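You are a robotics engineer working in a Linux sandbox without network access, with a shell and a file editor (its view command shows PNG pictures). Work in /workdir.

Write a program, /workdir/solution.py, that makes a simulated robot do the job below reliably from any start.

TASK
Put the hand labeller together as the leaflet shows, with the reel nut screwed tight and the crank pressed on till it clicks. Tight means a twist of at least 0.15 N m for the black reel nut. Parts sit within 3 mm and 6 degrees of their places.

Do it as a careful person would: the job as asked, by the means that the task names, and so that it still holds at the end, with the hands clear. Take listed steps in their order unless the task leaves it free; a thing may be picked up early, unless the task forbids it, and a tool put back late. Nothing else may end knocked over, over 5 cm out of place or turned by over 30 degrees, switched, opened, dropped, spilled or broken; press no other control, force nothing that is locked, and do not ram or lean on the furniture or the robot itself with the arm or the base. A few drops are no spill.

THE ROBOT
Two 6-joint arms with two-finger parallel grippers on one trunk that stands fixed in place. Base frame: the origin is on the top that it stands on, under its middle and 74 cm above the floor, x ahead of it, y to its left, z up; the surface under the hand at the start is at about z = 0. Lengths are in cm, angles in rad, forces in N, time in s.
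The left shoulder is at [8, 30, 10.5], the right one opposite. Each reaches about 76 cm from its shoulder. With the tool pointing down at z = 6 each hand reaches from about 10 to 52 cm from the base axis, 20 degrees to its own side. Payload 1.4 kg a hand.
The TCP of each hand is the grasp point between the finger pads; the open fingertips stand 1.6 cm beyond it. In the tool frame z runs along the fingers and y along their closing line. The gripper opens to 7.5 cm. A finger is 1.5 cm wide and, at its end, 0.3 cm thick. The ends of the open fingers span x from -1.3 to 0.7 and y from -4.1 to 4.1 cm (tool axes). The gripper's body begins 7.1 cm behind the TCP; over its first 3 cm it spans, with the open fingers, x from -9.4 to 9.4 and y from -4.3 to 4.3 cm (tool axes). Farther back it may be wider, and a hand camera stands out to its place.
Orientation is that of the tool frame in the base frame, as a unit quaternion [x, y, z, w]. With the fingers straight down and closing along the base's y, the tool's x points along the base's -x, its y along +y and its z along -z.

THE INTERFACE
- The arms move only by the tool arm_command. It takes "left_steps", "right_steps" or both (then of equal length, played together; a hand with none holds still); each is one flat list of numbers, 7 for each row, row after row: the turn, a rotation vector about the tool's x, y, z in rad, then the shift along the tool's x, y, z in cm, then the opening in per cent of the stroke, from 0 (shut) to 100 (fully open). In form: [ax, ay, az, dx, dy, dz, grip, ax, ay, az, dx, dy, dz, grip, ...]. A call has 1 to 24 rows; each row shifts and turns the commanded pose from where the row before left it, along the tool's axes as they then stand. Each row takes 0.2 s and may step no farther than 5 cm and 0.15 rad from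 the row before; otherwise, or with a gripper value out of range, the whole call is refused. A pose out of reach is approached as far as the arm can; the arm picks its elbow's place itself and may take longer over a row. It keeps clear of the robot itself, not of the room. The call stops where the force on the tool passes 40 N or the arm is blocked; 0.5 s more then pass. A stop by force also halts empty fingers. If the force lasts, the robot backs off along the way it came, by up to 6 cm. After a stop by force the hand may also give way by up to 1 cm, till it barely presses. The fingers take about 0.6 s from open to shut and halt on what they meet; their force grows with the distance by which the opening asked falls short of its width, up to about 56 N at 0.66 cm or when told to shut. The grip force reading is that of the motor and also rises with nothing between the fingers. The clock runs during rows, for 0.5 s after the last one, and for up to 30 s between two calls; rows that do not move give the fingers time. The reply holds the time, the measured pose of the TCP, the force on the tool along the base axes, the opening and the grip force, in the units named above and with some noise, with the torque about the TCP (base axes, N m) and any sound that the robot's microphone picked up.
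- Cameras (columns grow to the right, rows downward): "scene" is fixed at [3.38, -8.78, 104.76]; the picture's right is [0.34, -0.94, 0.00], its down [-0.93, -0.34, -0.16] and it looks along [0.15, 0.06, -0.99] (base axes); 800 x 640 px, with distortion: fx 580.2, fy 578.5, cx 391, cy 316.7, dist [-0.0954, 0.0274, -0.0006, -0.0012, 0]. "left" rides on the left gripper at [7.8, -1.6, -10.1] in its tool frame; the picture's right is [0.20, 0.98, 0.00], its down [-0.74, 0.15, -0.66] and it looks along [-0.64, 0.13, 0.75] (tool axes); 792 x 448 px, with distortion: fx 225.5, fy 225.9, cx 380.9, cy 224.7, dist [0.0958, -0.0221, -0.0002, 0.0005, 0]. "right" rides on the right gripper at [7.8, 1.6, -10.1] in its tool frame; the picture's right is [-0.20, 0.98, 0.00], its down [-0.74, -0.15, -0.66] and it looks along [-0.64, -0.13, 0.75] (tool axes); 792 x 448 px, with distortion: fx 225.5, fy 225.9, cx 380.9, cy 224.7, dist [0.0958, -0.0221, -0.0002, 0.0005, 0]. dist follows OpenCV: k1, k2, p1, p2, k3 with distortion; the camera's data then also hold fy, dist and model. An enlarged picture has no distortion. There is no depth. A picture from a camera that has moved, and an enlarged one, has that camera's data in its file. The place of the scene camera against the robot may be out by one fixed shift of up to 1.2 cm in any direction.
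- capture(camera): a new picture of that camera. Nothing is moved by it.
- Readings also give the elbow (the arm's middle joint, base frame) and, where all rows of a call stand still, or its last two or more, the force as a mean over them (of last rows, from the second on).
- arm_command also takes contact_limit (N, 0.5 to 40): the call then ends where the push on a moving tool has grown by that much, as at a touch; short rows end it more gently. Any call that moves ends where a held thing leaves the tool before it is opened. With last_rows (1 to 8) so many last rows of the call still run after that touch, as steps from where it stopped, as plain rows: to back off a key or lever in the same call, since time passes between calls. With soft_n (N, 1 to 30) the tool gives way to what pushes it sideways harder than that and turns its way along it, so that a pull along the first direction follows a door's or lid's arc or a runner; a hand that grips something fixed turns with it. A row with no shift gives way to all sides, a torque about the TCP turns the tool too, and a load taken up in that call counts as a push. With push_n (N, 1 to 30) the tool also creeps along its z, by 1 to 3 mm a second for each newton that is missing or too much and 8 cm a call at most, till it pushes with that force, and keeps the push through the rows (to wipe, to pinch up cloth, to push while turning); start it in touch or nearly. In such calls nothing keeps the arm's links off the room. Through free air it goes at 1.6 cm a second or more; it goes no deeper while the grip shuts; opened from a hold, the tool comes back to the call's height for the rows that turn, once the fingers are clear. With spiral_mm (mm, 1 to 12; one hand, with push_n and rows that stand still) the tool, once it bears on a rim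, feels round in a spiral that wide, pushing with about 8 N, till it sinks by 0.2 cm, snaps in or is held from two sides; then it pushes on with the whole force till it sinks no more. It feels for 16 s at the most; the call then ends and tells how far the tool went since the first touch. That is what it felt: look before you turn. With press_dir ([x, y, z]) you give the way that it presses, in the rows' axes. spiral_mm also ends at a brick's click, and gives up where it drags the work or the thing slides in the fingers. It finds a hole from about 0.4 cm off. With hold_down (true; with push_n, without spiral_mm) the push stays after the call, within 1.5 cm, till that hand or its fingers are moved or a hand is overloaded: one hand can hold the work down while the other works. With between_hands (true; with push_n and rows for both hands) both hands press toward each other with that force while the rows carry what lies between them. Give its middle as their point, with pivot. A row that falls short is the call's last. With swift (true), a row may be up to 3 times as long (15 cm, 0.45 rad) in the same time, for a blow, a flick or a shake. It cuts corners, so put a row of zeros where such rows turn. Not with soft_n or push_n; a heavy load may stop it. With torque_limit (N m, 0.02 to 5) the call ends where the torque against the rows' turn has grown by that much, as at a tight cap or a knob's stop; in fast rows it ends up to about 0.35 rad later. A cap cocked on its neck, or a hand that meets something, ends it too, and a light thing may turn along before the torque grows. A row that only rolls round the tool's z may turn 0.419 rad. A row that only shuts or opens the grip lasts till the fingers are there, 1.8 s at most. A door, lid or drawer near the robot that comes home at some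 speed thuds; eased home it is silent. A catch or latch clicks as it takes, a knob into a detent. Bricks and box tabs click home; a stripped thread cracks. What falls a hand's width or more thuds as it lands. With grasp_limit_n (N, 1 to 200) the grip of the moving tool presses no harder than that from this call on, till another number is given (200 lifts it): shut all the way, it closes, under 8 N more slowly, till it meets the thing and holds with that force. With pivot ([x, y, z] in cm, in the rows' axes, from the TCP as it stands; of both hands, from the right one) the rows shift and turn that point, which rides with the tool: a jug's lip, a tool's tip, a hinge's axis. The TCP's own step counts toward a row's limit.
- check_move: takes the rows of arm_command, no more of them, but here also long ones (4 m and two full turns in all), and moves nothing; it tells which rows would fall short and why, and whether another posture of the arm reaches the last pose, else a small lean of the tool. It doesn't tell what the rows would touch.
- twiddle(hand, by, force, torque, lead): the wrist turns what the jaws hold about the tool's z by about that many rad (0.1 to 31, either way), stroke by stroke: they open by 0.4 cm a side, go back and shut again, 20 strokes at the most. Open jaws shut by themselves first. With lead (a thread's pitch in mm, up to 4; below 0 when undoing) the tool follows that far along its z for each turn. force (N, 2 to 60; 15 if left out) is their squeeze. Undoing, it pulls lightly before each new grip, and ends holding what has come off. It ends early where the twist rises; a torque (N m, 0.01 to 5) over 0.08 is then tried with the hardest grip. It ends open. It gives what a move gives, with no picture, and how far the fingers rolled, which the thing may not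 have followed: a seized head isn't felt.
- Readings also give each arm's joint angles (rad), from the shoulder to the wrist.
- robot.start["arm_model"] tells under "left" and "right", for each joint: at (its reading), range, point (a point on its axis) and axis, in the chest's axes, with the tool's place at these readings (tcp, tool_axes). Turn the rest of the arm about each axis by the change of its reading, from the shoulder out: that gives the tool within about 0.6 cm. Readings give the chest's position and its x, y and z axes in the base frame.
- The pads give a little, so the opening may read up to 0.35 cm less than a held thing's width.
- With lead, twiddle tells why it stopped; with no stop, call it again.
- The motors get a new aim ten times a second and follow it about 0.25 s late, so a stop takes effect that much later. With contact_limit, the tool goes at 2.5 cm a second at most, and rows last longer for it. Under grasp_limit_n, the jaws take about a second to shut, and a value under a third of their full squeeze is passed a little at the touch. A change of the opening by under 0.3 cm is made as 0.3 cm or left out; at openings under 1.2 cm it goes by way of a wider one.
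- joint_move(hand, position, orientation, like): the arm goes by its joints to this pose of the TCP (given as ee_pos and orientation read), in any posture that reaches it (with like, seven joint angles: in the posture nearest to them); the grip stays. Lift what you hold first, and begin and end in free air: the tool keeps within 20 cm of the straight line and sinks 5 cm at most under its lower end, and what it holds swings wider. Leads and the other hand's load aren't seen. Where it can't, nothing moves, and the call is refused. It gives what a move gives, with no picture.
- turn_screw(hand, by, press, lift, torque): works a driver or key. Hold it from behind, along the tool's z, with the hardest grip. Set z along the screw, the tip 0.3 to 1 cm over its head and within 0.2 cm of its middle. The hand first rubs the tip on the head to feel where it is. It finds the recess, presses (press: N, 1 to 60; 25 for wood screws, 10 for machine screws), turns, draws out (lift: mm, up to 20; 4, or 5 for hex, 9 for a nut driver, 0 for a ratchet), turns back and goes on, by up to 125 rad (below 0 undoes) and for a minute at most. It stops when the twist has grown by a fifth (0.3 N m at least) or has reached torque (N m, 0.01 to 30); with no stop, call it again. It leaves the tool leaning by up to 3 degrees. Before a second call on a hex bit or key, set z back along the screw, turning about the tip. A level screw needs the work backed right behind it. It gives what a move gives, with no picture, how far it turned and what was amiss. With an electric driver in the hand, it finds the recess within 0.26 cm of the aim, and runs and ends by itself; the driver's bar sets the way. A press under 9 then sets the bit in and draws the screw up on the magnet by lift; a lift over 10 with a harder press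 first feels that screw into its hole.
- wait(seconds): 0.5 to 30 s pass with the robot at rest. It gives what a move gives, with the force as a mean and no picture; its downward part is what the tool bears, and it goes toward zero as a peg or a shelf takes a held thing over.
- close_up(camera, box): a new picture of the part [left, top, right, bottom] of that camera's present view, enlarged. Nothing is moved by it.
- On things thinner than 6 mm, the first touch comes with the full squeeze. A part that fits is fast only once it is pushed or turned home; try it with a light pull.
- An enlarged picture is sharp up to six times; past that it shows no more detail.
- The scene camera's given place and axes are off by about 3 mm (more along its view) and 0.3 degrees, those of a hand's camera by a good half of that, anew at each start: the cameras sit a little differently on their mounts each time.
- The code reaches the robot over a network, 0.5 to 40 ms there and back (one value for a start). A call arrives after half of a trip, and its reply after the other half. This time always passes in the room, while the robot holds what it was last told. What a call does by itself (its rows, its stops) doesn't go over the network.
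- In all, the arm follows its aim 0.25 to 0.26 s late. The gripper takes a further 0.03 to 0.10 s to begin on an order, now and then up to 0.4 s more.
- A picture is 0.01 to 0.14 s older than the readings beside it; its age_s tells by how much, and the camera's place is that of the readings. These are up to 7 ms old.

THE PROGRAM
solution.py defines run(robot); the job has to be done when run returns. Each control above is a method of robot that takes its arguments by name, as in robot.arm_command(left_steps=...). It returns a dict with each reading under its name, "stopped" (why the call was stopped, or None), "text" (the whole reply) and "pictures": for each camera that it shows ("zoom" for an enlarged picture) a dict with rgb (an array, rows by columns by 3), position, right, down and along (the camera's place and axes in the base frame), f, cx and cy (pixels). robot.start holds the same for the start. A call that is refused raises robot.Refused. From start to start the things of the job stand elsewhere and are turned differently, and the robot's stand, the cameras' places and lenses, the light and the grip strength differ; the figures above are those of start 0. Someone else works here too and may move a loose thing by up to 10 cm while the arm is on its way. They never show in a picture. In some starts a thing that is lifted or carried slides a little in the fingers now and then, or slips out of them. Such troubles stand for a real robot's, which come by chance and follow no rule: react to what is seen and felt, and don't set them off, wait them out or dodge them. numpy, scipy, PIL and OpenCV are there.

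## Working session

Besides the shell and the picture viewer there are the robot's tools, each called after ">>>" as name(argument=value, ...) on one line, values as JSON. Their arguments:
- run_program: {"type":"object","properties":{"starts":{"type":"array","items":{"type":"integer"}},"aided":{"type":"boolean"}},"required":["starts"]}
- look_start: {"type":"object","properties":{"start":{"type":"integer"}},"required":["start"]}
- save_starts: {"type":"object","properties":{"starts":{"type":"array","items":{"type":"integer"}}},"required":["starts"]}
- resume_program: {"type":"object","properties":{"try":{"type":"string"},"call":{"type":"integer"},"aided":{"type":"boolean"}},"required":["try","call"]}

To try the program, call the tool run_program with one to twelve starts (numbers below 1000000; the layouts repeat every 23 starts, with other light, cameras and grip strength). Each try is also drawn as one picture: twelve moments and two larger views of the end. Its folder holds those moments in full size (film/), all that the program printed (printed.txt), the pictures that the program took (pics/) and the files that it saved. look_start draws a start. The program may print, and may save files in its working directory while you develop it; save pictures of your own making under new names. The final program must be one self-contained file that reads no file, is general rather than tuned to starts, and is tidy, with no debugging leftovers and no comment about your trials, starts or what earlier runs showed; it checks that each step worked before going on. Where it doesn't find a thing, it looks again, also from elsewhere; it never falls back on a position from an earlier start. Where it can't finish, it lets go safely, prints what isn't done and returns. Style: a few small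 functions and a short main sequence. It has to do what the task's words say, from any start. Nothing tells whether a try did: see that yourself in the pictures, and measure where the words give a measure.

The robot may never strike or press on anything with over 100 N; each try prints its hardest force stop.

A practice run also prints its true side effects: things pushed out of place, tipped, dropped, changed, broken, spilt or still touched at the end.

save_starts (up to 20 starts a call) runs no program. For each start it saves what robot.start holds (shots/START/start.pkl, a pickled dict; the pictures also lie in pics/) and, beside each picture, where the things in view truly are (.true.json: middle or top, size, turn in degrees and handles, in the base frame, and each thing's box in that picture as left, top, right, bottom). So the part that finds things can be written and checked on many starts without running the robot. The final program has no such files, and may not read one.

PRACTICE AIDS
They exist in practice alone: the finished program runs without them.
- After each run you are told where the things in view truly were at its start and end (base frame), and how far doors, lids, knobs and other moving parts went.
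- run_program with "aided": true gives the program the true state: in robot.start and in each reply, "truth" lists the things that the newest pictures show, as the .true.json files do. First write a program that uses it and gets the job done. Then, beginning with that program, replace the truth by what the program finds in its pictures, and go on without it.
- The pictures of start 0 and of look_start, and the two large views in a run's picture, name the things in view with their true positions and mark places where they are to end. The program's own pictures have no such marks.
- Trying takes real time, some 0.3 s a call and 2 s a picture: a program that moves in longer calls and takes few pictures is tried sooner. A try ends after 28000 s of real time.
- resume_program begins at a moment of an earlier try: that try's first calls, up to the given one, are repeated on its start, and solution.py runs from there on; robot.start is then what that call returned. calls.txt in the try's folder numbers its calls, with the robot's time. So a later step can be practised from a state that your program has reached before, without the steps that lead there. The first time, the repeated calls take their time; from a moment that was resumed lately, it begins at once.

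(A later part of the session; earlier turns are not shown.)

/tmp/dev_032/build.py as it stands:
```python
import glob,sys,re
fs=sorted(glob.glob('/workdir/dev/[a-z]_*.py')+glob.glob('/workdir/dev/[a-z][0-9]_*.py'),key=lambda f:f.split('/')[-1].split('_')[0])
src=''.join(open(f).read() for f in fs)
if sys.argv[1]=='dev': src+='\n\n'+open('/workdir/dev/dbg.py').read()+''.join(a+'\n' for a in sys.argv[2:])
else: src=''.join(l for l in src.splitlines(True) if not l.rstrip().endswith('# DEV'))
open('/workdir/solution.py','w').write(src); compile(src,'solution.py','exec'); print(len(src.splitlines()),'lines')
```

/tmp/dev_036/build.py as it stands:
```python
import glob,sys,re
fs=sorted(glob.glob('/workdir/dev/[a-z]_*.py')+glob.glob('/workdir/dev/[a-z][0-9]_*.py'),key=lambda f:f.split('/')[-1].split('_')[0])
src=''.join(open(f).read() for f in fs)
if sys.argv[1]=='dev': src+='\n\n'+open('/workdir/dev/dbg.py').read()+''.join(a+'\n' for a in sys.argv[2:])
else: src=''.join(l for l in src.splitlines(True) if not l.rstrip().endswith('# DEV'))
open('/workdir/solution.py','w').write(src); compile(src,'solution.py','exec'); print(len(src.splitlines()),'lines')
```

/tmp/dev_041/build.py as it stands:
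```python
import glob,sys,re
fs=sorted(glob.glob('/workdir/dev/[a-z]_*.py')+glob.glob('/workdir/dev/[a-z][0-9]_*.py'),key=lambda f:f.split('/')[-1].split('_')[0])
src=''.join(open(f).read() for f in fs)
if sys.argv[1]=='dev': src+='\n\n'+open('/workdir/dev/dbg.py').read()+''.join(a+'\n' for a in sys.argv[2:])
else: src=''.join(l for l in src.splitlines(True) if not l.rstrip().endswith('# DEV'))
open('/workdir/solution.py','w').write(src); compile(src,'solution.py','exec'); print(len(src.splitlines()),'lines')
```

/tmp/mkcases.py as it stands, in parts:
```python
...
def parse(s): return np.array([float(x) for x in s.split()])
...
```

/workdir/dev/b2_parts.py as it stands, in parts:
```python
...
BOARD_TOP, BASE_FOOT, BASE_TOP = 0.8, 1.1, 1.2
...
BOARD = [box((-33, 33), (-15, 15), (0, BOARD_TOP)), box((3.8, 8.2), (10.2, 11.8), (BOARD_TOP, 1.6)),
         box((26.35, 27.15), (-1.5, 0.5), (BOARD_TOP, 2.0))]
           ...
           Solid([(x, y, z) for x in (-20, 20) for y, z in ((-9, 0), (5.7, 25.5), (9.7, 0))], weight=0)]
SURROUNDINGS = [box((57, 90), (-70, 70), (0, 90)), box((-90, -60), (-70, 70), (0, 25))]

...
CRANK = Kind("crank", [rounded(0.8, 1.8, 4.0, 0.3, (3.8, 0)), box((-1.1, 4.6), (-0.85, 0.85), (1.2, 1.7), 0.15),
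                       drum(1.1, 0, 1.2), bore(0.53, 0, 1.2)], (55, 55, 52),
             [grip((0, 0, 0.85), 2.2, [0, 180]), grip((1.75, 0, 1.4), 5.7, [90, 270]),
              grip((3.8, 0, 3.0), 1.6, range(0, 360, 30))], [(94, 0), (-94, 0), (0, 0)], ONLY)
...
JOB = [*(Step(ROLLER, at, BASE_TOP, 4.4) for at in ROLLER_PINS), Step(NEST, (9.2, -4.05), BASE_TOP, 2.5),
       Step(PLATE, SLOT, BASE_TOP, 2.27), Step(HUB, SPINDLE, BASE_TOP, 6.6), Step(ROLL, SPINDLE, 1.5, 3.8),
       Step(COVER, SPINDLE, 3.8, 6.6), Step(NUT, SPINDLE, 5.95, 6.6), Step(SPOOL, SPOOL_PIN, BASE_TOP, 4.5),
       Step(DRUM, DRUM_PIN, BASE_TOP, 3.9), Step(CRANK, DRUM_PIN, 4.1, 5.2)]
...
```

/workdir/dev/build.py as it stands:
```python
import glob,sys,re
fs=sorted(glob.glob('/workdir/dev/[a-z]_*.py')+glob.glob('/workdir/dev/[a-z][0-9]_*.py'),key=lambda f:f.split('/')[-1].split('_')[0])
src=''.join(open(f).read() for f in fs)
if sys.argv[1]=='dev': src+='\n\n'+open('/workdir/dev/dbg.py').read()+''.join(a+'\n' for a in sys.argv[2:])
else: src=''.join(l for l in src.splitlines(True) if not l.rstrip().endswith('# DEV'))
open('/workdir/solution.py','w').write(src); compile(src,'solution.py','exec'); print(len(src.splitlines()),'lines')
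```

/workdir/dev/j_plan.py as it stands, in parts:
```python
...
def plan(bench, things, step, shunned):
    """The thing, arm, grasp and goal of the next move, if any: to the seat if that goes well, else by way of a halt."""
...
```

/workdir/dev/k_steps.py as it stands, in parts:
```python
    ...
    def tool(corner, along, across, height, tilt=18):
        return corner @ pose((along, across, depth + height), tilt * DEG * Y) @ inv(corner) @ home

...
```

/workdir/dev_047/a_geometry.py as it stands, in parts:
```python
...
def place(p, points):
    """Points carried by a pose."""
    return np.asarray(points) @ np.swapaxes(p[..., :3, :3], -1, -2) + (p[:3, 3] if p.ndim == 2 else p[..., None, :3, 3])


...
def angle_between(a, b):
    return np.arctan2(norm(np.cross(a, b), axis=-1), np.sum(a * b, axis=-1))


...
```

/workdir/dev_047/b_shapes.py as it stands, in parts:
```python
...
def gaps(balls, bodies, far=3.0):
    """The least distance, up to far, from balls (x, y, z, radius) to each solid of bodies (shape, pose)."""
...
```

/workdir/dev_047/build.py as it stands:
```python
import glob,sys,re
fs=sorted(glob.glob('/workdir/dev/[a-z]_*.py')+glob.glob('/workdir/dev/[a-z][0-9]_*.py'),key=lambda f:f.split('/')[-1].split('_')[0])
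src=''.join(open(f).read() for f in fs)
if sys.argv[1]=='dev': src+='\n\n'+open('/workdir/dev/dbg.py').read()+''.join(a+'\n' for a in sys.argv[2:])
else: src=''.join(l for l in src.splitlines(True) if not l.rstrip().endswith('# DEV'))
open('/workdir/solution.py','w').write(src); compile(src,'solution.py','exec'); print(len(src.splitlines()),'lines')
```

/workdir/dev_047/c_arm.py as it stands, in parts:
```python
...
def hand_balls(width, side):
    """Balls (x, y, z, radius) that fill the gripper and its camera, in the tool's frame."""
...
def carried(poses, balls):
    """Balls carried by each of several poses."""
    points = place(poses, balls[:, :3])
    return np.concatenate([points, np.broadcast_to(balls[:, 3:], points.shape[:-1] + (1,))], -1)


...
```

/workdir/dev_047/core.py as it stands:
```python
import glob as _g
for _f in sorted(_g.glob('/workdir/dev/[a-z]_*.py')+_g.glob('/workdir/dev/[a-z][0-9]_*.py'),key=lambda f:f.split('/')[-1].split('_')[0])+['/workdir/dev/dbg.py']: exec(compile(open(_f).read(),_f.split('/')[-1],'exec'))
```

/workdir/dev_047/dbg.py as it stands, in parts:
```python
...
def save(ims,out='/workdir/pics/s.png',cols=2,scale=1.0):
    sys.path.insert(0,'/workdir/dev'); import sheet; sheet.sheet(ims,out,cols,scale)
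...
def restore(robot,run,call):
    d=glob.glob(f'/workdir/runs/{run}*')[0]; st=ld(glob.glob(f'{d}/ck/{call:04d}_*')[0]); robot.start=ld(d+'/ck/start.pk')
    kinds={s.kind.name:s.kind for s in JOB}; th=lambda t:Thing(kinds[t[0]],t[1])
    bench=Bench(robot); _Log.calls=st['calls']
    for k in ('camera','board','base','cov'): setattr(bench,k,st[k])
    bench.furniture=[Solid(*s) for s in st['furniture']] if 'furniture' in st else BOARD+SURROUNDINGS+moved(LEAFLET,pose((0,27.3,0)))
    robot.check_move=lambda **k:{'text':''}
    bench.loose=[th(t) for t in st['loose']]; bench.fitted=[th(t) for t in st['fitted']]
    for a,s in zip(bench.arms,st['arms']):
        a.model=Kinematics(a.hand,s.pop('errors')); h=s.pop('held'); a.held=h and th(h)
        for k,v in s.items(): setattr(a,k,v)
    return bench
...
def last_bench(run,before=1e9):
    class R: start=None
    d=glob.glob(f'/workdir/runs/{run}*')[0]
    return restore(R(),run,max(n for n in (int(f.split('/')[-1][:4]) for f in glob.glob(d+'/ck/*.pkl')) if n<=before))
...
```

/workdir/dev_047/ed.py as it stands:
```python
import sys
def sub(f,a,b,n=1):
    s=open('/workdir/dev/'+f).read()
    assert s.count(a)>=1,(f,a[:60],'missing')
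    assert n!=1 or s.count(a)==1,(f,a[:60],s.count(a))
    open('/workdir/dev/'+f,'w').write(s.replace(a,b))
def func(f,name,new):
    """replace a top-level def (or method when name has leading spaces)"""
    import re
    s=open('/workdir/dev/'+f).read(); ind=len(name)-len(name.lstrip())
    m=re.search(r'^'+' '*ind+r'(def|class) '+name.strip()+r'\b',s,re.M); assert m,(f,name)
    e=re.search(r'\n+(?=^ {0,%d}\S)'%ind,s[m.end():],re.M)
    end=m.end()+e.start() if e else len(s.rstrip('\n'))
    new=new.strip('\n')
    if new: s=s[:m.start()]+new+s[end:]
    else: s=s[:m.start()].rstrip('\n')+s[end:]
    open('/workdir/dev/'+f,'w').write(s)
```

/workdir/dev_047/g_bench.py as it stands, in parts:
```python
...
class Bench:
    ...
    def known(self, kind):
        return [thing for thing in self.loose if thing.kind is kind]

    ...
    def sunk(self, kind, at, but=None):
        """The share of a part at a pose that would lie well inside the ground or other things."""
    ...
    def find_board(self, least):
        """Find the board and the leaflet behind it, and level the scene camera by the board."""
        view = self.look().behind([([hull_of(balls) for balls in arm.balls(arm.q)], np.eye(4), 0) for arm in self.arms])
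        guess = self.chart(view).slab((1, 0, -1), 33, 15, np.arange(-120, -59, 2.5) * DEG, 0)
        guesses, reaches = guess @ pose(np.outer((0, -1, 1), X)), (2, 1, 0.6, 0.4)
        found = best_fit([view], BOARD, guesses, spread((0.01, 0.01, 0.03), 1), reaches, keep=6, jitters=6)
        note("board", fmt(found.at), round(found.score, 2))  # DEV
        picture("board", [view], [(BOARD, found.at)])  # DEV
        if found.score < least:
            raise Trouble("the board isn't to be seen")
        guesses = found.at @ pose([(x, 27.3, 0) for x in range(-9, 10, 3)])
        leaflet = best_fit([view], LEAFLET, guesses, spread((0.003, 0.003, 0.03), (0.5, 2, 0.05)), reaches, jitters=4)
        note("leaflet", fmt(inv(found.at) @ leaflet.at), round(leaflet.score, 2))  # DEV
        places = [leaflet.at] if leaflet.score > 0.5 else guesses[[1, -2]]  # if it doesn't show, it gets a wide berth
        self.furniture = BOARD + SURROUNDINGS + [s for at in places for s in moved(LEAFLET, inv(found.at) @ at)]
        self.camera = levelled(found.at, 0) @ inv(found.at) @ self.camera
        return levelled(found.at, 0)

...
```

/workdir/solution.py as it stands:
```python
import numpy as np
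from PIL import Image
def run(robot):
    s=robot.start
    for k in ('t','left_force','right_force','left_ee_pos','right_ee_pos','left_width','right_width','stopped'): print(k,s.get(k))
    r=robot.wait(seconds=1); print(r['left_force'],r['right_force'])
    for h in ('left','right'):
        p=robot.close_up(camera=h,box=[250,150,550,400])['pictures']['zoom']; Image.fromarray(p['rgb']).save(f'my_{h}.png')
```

>>> resume_program(try="050_start72", call=401)

```text
start 72: the program ran to its end; ended at 574 s after 3 calls; force stops 0; side effects: labeller board is still touched; picture: runs/051_start72/film.png
truly, at the start (base frame, cm): labeller base middle [33.0, -2.0, 4.3], turned -90.0 degrees; grey reel hub middle [30.9, 28.1, 2.1], turned 110.0 degrees; ampoule label roll middle [45.8, 8.5, 1.9], turned -10.0 degrees; red reel cover middle [12.1, 15.1, 0.7], turned -124.0 degrees; white guide roller middle [22.0, 6.0, 2.2], turned -73.0 degrees; white guide roller middle [15.3, -12.3, 1.4], turned -51.0 degrees; steel peel plate middle [46.0, -8.0, 2.5], turned -90.0 degrees; blue take-up spool middle [32.4, -20.6, 2.3], turned -66.0 degrees; black drive drum middle [48.4, -23.6, 2.8], turned -68.0 degrees; orange ampoule nest middle [9.2, -14.0, 0.8], turned -17.0 degrees; black reel nut middle [32.5, 17.9, 1.5], turned -116.0 degrees; crank middle [31.4, -32.5, 1.8], turned -102.0 degrees; labeller work board middle [35.0, -2.0, 1.0], turned -90.0 degrees; labeller leaflet middle [61.9, 3.1, 13.3], turned -88.0 degrees
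truly, at the end (base frame, cm): labeller base middle [33.0, -2.0, 4.3], turned -90.0 degrees; grey reel hub middle [34.3, 5.8, 3.6], turned 63.0 degrees; ampoule label roll middle [34.3, 5.7, 3.7], turned -40.0 degrees; red reel cover middle [34.2, 5.8, 5.6], turned -139.0 degrees; white guide roller middle [27.8, 1.6, 3.7], turned -57.0 degrees; white guide roller middle [31.2, -2.4, 3.7], turned -49.0 degrees; steel peel plate middle [29.0, -5.6, 4.0], turned -90.0 degrees; blue take-up spool middle [37.2, -2.0, 3.8], turned -34.0 degrees; black drive drum middle [36.1, -8.8, 4.3], turned -52.0 degrees; orange ampoule nest middle [29.0, -11.2, 3.1], turned -90.0 degrees; black reel nut middle [34.2, 5.8, 6.9], turned -79.0 degrees; crank middle [31.4, -32.5, 1.8], turned -102.0 degrees; labeller work board middle [35.0, -2.0, 1.0], turned -90.0 degrees
t 572.3
left_force [0.0, -0.8, 0.5]
right_force [-16.5, -1.2, 18.7]
left_ee_pos [32.19, 32.26, 54.33]
right_ee_pos [31.43, -32.26, 2.2]
left_width 4.13
right_width 7.2
stopped None
[0.1, -0.4, 0.3] [-15.9, -0.5, 17.2]
```

```bash
cd /workdir; cp final_050.py solution.py; ls runs/051_start72 runs/051_start72/pics; python3 - <<'E'
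from PIL import Image
import glob
fs=sorted(glob.glob('runs/050_start72/pics/*_zoom.png'),key=lambda f:int(f.split('/')[-1].split('_')[0]))
ns=[int(l.split()[0]) for l in open('runs/050_start72/calls.txt') if 'close_up' in l]
ims=[Image.open(fs[ns.index(c)]).convert('RGB') for c in (397,399)]+[Image.open(glob.glob('runs/051_start72/**/my_right.png',recursive=True)[0]).convert('RGB')]
ims=[i.resize((int(i.size[0]*300/i.size[1]),300)) for i in ims]
o=Image.new('RGB',(sum(i.size[0] for i in ims),300)); x=0
for i in ims: o.paste(i,(x,0)); x+=i.size[0]
o.save('pics/s.png')
E
```

```text
runs/051_start72:
calls.txt
film
film.png
my_left.png
my_right.png
pics
printed.txt
solution.py

runs/051_start72/pics:
449_zoom.json
449_zoom.png
450_zoom.json
450_zoom.png
```

View /workdir/pics/s.png

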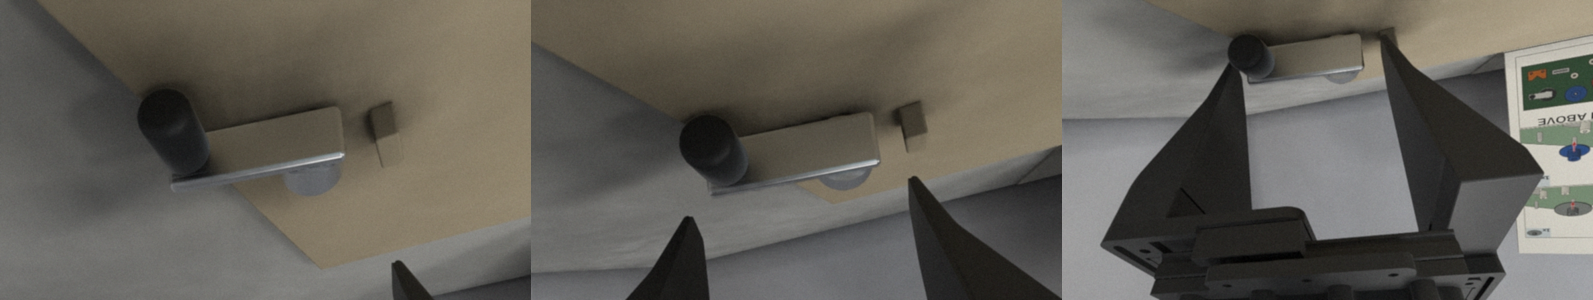

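```bash
cd /workdir; python3 - <<'E'
exec(open('dev/ed.py').read())
sub('b2_parts.py',"SURROUNDINGS = [box((57, 90), (-70, 70), (0, 90)), box((-90, -60), (-70, 70), (0, 25))]",
"""NO_GO = [box((57, 90), (-70, 70), (0, 90)), box((-90, -60), (-70, 70), (0, 25)),  # the wall, the table's other end
         box((26.05, 27.45), (-1.8, 0.8), (BOARD_TOP, 2.25))]  # a berth round the crank's rest""")
sub('g_bench.py',"BOARD + SURROUNDINGS +","BOARD + NO_GO +")
sub('dbg.py',"BOARD+SURROUNDINGS+","BOARD+NO_GO+")
E
cat > /tmp/t.py <<'E'
exec(open('/workdir/dev/core.py').read())
import os,glob,sys; os.chdir('/tmp')
note=lambda *a:None
for d in sorted(glob.glob('/workdir/runs/042*')+glob.glob('/workdir/runs/045*')):
    f=glob.glob(d+'/ck/*black_drum*')
    if not f: continue
    out=[]
    for extra in (0,1):
        b=last_bench(d.split('/')[-1],int(f[0].split('/')[-1][:4]))
        if extra: b.furniture=b.furniture+NO_GO[2:]
        c=b.known(CRANK)
        if not c: break
        dist=norm(c[0].middle-place(b.board,(26.75,-.5,1.5)))
        if dist>8: break
        m=plan(b,c,JOB[-1],[])
        if not m: out.append(None); continue
        t,arm,g,goal=m
        room=gaps(carried(t.at@g.tool,hand_balls(min(g.width+1.5,STROKE),SIDE[arm.hand])),[(BOARD[2:],b.board)]).min()
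        out.append((arm.hand,g.width,round(angle_between(g.tool[:3,2],-Z)/DEG),bool(goal.step),round(room,2),round(b.sunk(CRANK,t.at,t),2)))
    if out: print(d.split('/')[-1],round(dist,1),out)
E
timeout 550 python3 /tmp/t.py 2>&1 | tail -20
```

```text
042_start41 7.3 [('right', 5.7, 52, True, np.float64(2.31), np.float64(0.0)), ('right', 5.7, 52, True, np.float64(2.31), np.float64(0.0))]
042_start42 3.5 [('right', 5.7, 94, False, np.float64(1.97), np.float64(0.0)), ('right', 5.7, 94, False, np.float64(1.97), np.float64(0.0))]
042_start43 5.4 [('right', 5.7, 94, False, np.float64(3.0), np.float64(0.0)), ('right', 5.7, 94, False, np.float64(3.0), np.float64(0.0))]
042_start44 6.2 [('right', 5.7, 52, True, np.float64(1.73), np.float64(0.0)), ('right', 5.7, 52, True, np.float64(1.73), np.float64(0.0))]
042_start45 5.9 [('right', 5.7, 59, True, np.float64(3.0), np.float64(0.0)), ('right', 5.7, 59, True, np.float64(3.0), np.float64(0.0))]
042_start47 3.6 [('right', 5.7, 110, False, np.float64(2.55), np.float64(0.0)), ('right', 5.7, 110, False, np.float64(2.55), np.float64(0.0))]
042_start48 6.4 [('right', 5.7, 45, True, np.float64(1.35), np.float64(0.0)), ('right', 5.7, 45, True, np.float64(1.35), np.float64(0.0))]
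042_start49 5.2 [('right', 5.7, 52, True, np.float64(0.09), np.float64(0.0)), ('right', 1.6, 59, True, np.float64(3.0), np.float64(0.0))]
045_start53 4.2 [('right', 5.7, 94, False, np.float64(2.76), np.float64(0.0)), ('right', 5.7, 94, False, np.float64(2.76), np.float64(0.0))]
045_start54 6.1 [('right', 5.7, 59, True, np.float64(2.47), np.float64(0.0)), ('right', 5.7, 59, True, np.float64(2.47), np.float64(0.0))]
045_start55 2.3 [('left', 2.2, 10, True, np.float64(1.3), np.float64(0.0)), ('left', 2.2, 10, True, np.float64(1.3), np.float64(0.0))]
045_start57 6.0 [('right', 5.7, 94, False, np.float64(1.18), np.float64(0.0)), ('right', 5.7, 94, False, np.float64(1.18), np.float64(0.0))]
045_start58 4.9 [('right', 5.7, 52, True, np.float64(2.17), np.float64(0.0)), ('right', 5.7, 52, True, np.float64(2.17), np.float64(0.0))]
045_start59 7.3 [('right', 5.7, 94, False, np.float64(3.0), np.float64(0.0)), ('right', 5.7, 94, False, np.float64(3.0), np.float64(0.0))]
045_start60 6.2 [('right', 5.7, 110, False, np.float64(2.69), np.float64(0.0)), ('right', 5.7, 110, False, np.float64(2.69), np.float64(0.0))]
045_start61 5.3 [('right', 5.7, 59, True, np.float64(1.3), np.float64(0.0)), ('right', 5.7, 59, True, np.float64(1.3), np.float64(0.0))]
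045_start62 7.4 [('right', 5.7, 38, True, np.float64(2.91), np.float64(0.0)), ('right', 5.7, 38, True, np.float64(2.91), np.float64(0.0))]
045_start63 4.0 [('right', 5.7, 94, False, np.float64(2.1), np.float64(0.0)), ('right', 5.7, 94, False, np.float64(2.1), np.float64(0.0))]
```

```bash
cd /workdir; grep -h "plan crank.*grip 1.6" runs/0[2-4]*/log.txt | cut -c1-90 | head -5; python3 dev/build.py dev "DO=['drum','crank']"
```

```text
[1152 t1232 r1296] plan crank cost 11.2 left lean 52 grip 1.6 seat tilt 42
[719 t798 r1239] plan crank cost 21.4 right lean 110 grip 1.6 HALT [12.35  8.83  1.18] [-8
[1461 t1581 r2111] plan crank cost 10.4 right lean 59 grip 1.6 seat tilt 34
[1506 t1646 r2191] plan crank cost 13.5 right lean 59 grip 1.6 seat tilt 34
[1551 t1710 r2270] plan crank cost 16.5 right lean 59 grip 1.6 seat tilt 34
2111 lines
```

>>> run_program(starts=[3,49,72])

```text
start 3: the program ran to its end; ended at 164 s after 126 calls; force stops 0; side effects: none; picture: runs/052_start3/film.png
truly, at the start (base frame, cm): labeller base middle [33.0, -2.0, 4.3], turned -90.0 degrees; grey reel hub middle [30.9, 28.1, 2.1], turned 110.0 degrees; ampoule label roll middle [45.8, 8.5, 1.9], turned -10.0 degrees; red reel cover middle [12.1, 15.1, 0.7], turned -124.0 degrees; white guide roller middle [22.0, 6.0, 2.2], turned -73.0 degrees; white guide roller middle [15.3, -12.3, 1.4], turned -51.0 degrees; steel peel plate middle [46.0, -8.0, 2.5], turned -90.0 degrees; blue take-up spool middle [32.4, -20.6, 2.3], turned -66.0 degrees; black drive drum middle [48.4, -23.6, 2.8], turned -68.0 degrees; orange ampoule nest middle [9.2, -14.0, 0.8], turned -17.0 degrees; black reel nut middle [32.5, 17.9, 1.5], turned -116.0 degrees; crank middle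 [31.4, -32.5, 1.8], turned -102.0 degrees; labeller work board middle [35.0, -2.0, 1.0], turned -90.0 degrees; labeller leaflet middle [61.9, 3.1, 13.3], turned -88.0 degrees
truly, at the end (base frame, cm): labeller base middle [33.0, -2.0, 4.3], turned -90.0 degrees; grey reel hub middle [30.9, 28.1, 2.1], turned 110.0 degrees; ampoule label roll middle [45.8, 8.5, 1.9], turned -10.0 degrees; red reel cover middle [12.1, 15.1, 0.7], turned -124.0 degrees; white guide roller middle [22.0, 6.0, 2.2], turned -73.0 degrees; white guide roller middle [15.3, -12.3, 1.4], turned -51.0 degrees; steel peel plate middle [46.0, -8.0, 2.5], turned -90.0 degrees; blue take-up spool middle [32.4, -20.6, 2.3], turned -66.0 degrees; black drive drum middle [36.0, -8.8, 4.3], turned 38.0 degrees; orange ampoule nest middle [9.2, -14.0, 0.8], turned -17.0 degrees; black reel nut middle [32.5, 17.9, 1.5], turned -116.0 degrees; crank middle [36.0, -10.5, 7.1], turned -90.0 degrees

start 49: the program ran to its end; ended at 173 s after 127 calls; force stops 0; side effects: none; picture: runs/052_start49/film.png
truly, at the start (base frame, cm): labeller base middle [33.0, -2.0, 4.3], turned -90.0 degrees; grey reel hub middle [30.9, 28.1, 2.1], turned 110.0 degrees; ampoule label roll middle [45.8, 8.5, 1.9], turned -10.0 degrees; red reel cover middle [12.1, 15.1, 0.7], turned -124.0 degrees; white guide roller middle [22.0, 6.0, 2.2], turned -73.0 degrees; white guide roller middle [15.3, -12.3, 1.4], turned -51.0 degrees; steel peel plate middle [46.0, -8.0, 2.5], turned -90.0 degrees; blue take-up spool middle [32.4, -20.6, 2.3], turned -66.0 degrees; black drive drum middle [48.4, -23.6, 2.8], turned -68.0 degrees; orange ampoule nest middle [9.2, -14.0, 0.8], turned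 -17.0 degrees; black reel nut middle [32.5, 17.9, 1.5], turned -116.0 degrees; crank middle [31.4, -32.5, 1.8], turned -102.0 degrees; labeller work board middle [35.0, -2.0, 1.0], turned -90.0 degrees; labeller leaflet middle [61.9, 3.1, 13.3], turned -88.0 degrees
truly, at the end (base frame, cm): labeller base middle [33.0, -2.0, 4.3], turned -90.0 degrees; grey reel hub middle [30.9, 28.1, 2.1], turned 110.0 degrees; ampoule label roll middle [45.8, 8.5, 1.9], turned -10.0 degrees; red reel cover middle [12.1, 15.1, 0.7], turned -124.0 degrees; white guide roller middle [22.0, 6.0, 2.2], turned -73.0 degrees; white guide roller middle [15.3, -12.3, 1.4], turned -51.0 degrees; steel peel plate middle [46.0, -8.0, 2.5], turned -90.0 degrees; blue take-up spool middle [32.4, -20.6, 2.3], turned -66.0 degrees; black drive drum middle [36.0, -8.8, 4.3], turned 26.0 degrees; orange ampoule nest middle [9.2, -14.0, 0.8], turned -17.0 degrees; black reel nut middle [32.5, 17.9, 1.5], turned -116.0 degrees; crank middle [36.0, -10.5, 7.1], turned -91.0 degrees

start 72: the program ran to its end; ended at 236 s after 176 calls; force stops 0; side effects: none; picture: runs/052_start72/film.png
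truly, at the start (base frame, cm): labeller base middle [33.0, -2.0, 4.3], turned -90.0 degrees; grey reel hub middle [30.9, 28.1, 2.1], turned 110.0 degrees; ampoule label roll middle [45.8, 8.5, 1.9], turned -10.0 degrees; red reel cover middle [12.1, 15.1, 0.7], turned -124.0 degrees; white guide roller middle [22.0, 6.0, 2.2], turned -73.0 degrees; white guide roller middle [15.3, -12.3, 1.4], turned -51.0 degrees; steel peel plate middle [46.0, -8.0, 2.5], turned -90.0 degrees; blue take-up spool middle [32.4, -20.6, 2.3], turned -66.0 degrees; black drive drum middle [48.4, -23.6, 2.8], turned -68.0 degrees; orange ampoule nest middle [9.2, -14.0, 0.8], turned -17.0 degrees; black reel nut middle [32.5, 17.9, 1.5], turned -116.0 degrees; crank middle [31.4, -32.5, 1.8], turned -102.0 degrees; labeller work board middle [35.0, -2.0, 1.0], turned -90.0 degrees; labeller leaflet middle [61.9, 3.1, 13.3], turned -88.0 degrees
truly, at the end (base frame, cm): labeller base middle [33.0, -2.0, 4.3], turned -90.0 degrees; grey reel hub middle [30.9, 28.1, 2.1], turned 110.0 degrees; ampoule label roll middle [45.8, 8.5, 1.9], turned -10.0 degrees; red reel cover middle [12.1, 15.1, 0.7], turned -124.0 degrees; white guide roller middle [22.0, 6.0, 2.2], turned -73.0 degrees; white guide roller middle [15.3, -12.3, 1.4], turned -51.0 degrees; steel peel plate middle [46.0, -8.0, 2.5], turned -90.0 degrees; blue take-up spool middle [32.4, -20.6, 2.3], turned -66.0 degrees; black drive drum middle [36.0, -8.8, 4.3], turned -148.0 degrees; orange ampoule nest middle [9.2, -14.0, 0.8], turned -17.0 degrees; black reel nut middle [32.5, 17.9, 1.5], turned -116.0 degrees; crank middle [36.0, -10.5, 7.1], turned -92.0 degrees
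Trouble: the black drum isn't where it was
```

```bash
cd /workdir; python3 dev/summ.py 052 | cut -c1-260; grep -h "plan crank" runs/052*/log.txt | cut -c1-90; python3 dev/build.py final; awk 'length>120' solution.py; grep -n "note(\|picture(\|DEV\|Spy\|checkpoint\|maybe_drop\| DO\b\|open(" solution.py; cp solution.py final_053.py; python3 - <<'E'
import ast,collections
src=open('/workdir/solution.py').read(); t=ast.parse(src)
names=collections.Counter(n.id for n in ast.walk(t) if isinstance(n,ast.Name) and isinstance(n.ctx,ast.Load))
attrs=collections.Counter(n.attr for n in ast.walk(t) if isinstance(n,ast.Attribute) and isinstance(n.ctx,ast.Load))
defs=[n.name for n in ast.walk(t) if isinstance(n,(ast.FunctionDef,ast.ClassDef))]
print('unused defs',[d for d in defs if not names[d] and not attrs[d] and not d.startswith('__')])
tops=[x.id for n in t.body if isinstance(n,ast.Assign) for tg in n.targets for x in ast.walk(tg) if isinstance(x,ast.Name) and isinstance(x.ctx,ast.Store)]
print('unused consts',[d for d in tops if not names[d]])
print('unused attrs',{n.attr for n in ast.walk(t) if isinstance(n,ast.Attribute) and isinstance(n.ctx,ast.Store) and not attrs[n.attr]})
imps=[(a.asname or a.name) for n in t.body if isinstance(n,(ast.Import,ast.ImportFrom)) for a in n.names]
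print('unused imports',[i for i in imps if not names[i]])
print('longest',sorted(((n.end_lineno-n.lineno+1,n.name) for n in ast.walk(t) if isinstance(n,ast.FunctionDef)),reverse=True)[:6])
E
```

```text
052_start3 [125 t160 r167  | 52 drum 2.4r l20...d.82 | 74 crank 9.2r l45...D.73.67.65PPP.60.67.65
052_start49 [126 t169 r170  | 50 drum 2.4r l20...D.79 | 78 crank 10.5r l52F..DeD.74.65.59PP.56.65.61
052_start72 [175 t231 r235  | 50 drum 2.4r l10 [54 the black drum isn't where it was] | 68 drum 2.2r l0...dd.71 | 97 crank 10.6r l52F..dd.dd.ddFdD.68.59.58PP.55.52.61
[74 t95 r105] plan crank cost 9.2 right lean 45 grip 5.7 seat tilt 50
[78 t96 r105] plan crank cost 10.5 right lean 52 grip 1.6 seat tilt 43
[97 t134 r138] plan crank cost 10.6 right lean 52 grip 1.6 seat tilt 43
1918 lines
unused defs []
unused consts []
unused attrs set()
unused imports []
longest [(35, 'sight_base'), (28, 'take'), (28, 'plan'), (28, 'insert'), (23, 'search'), (22, 'shove')]
```

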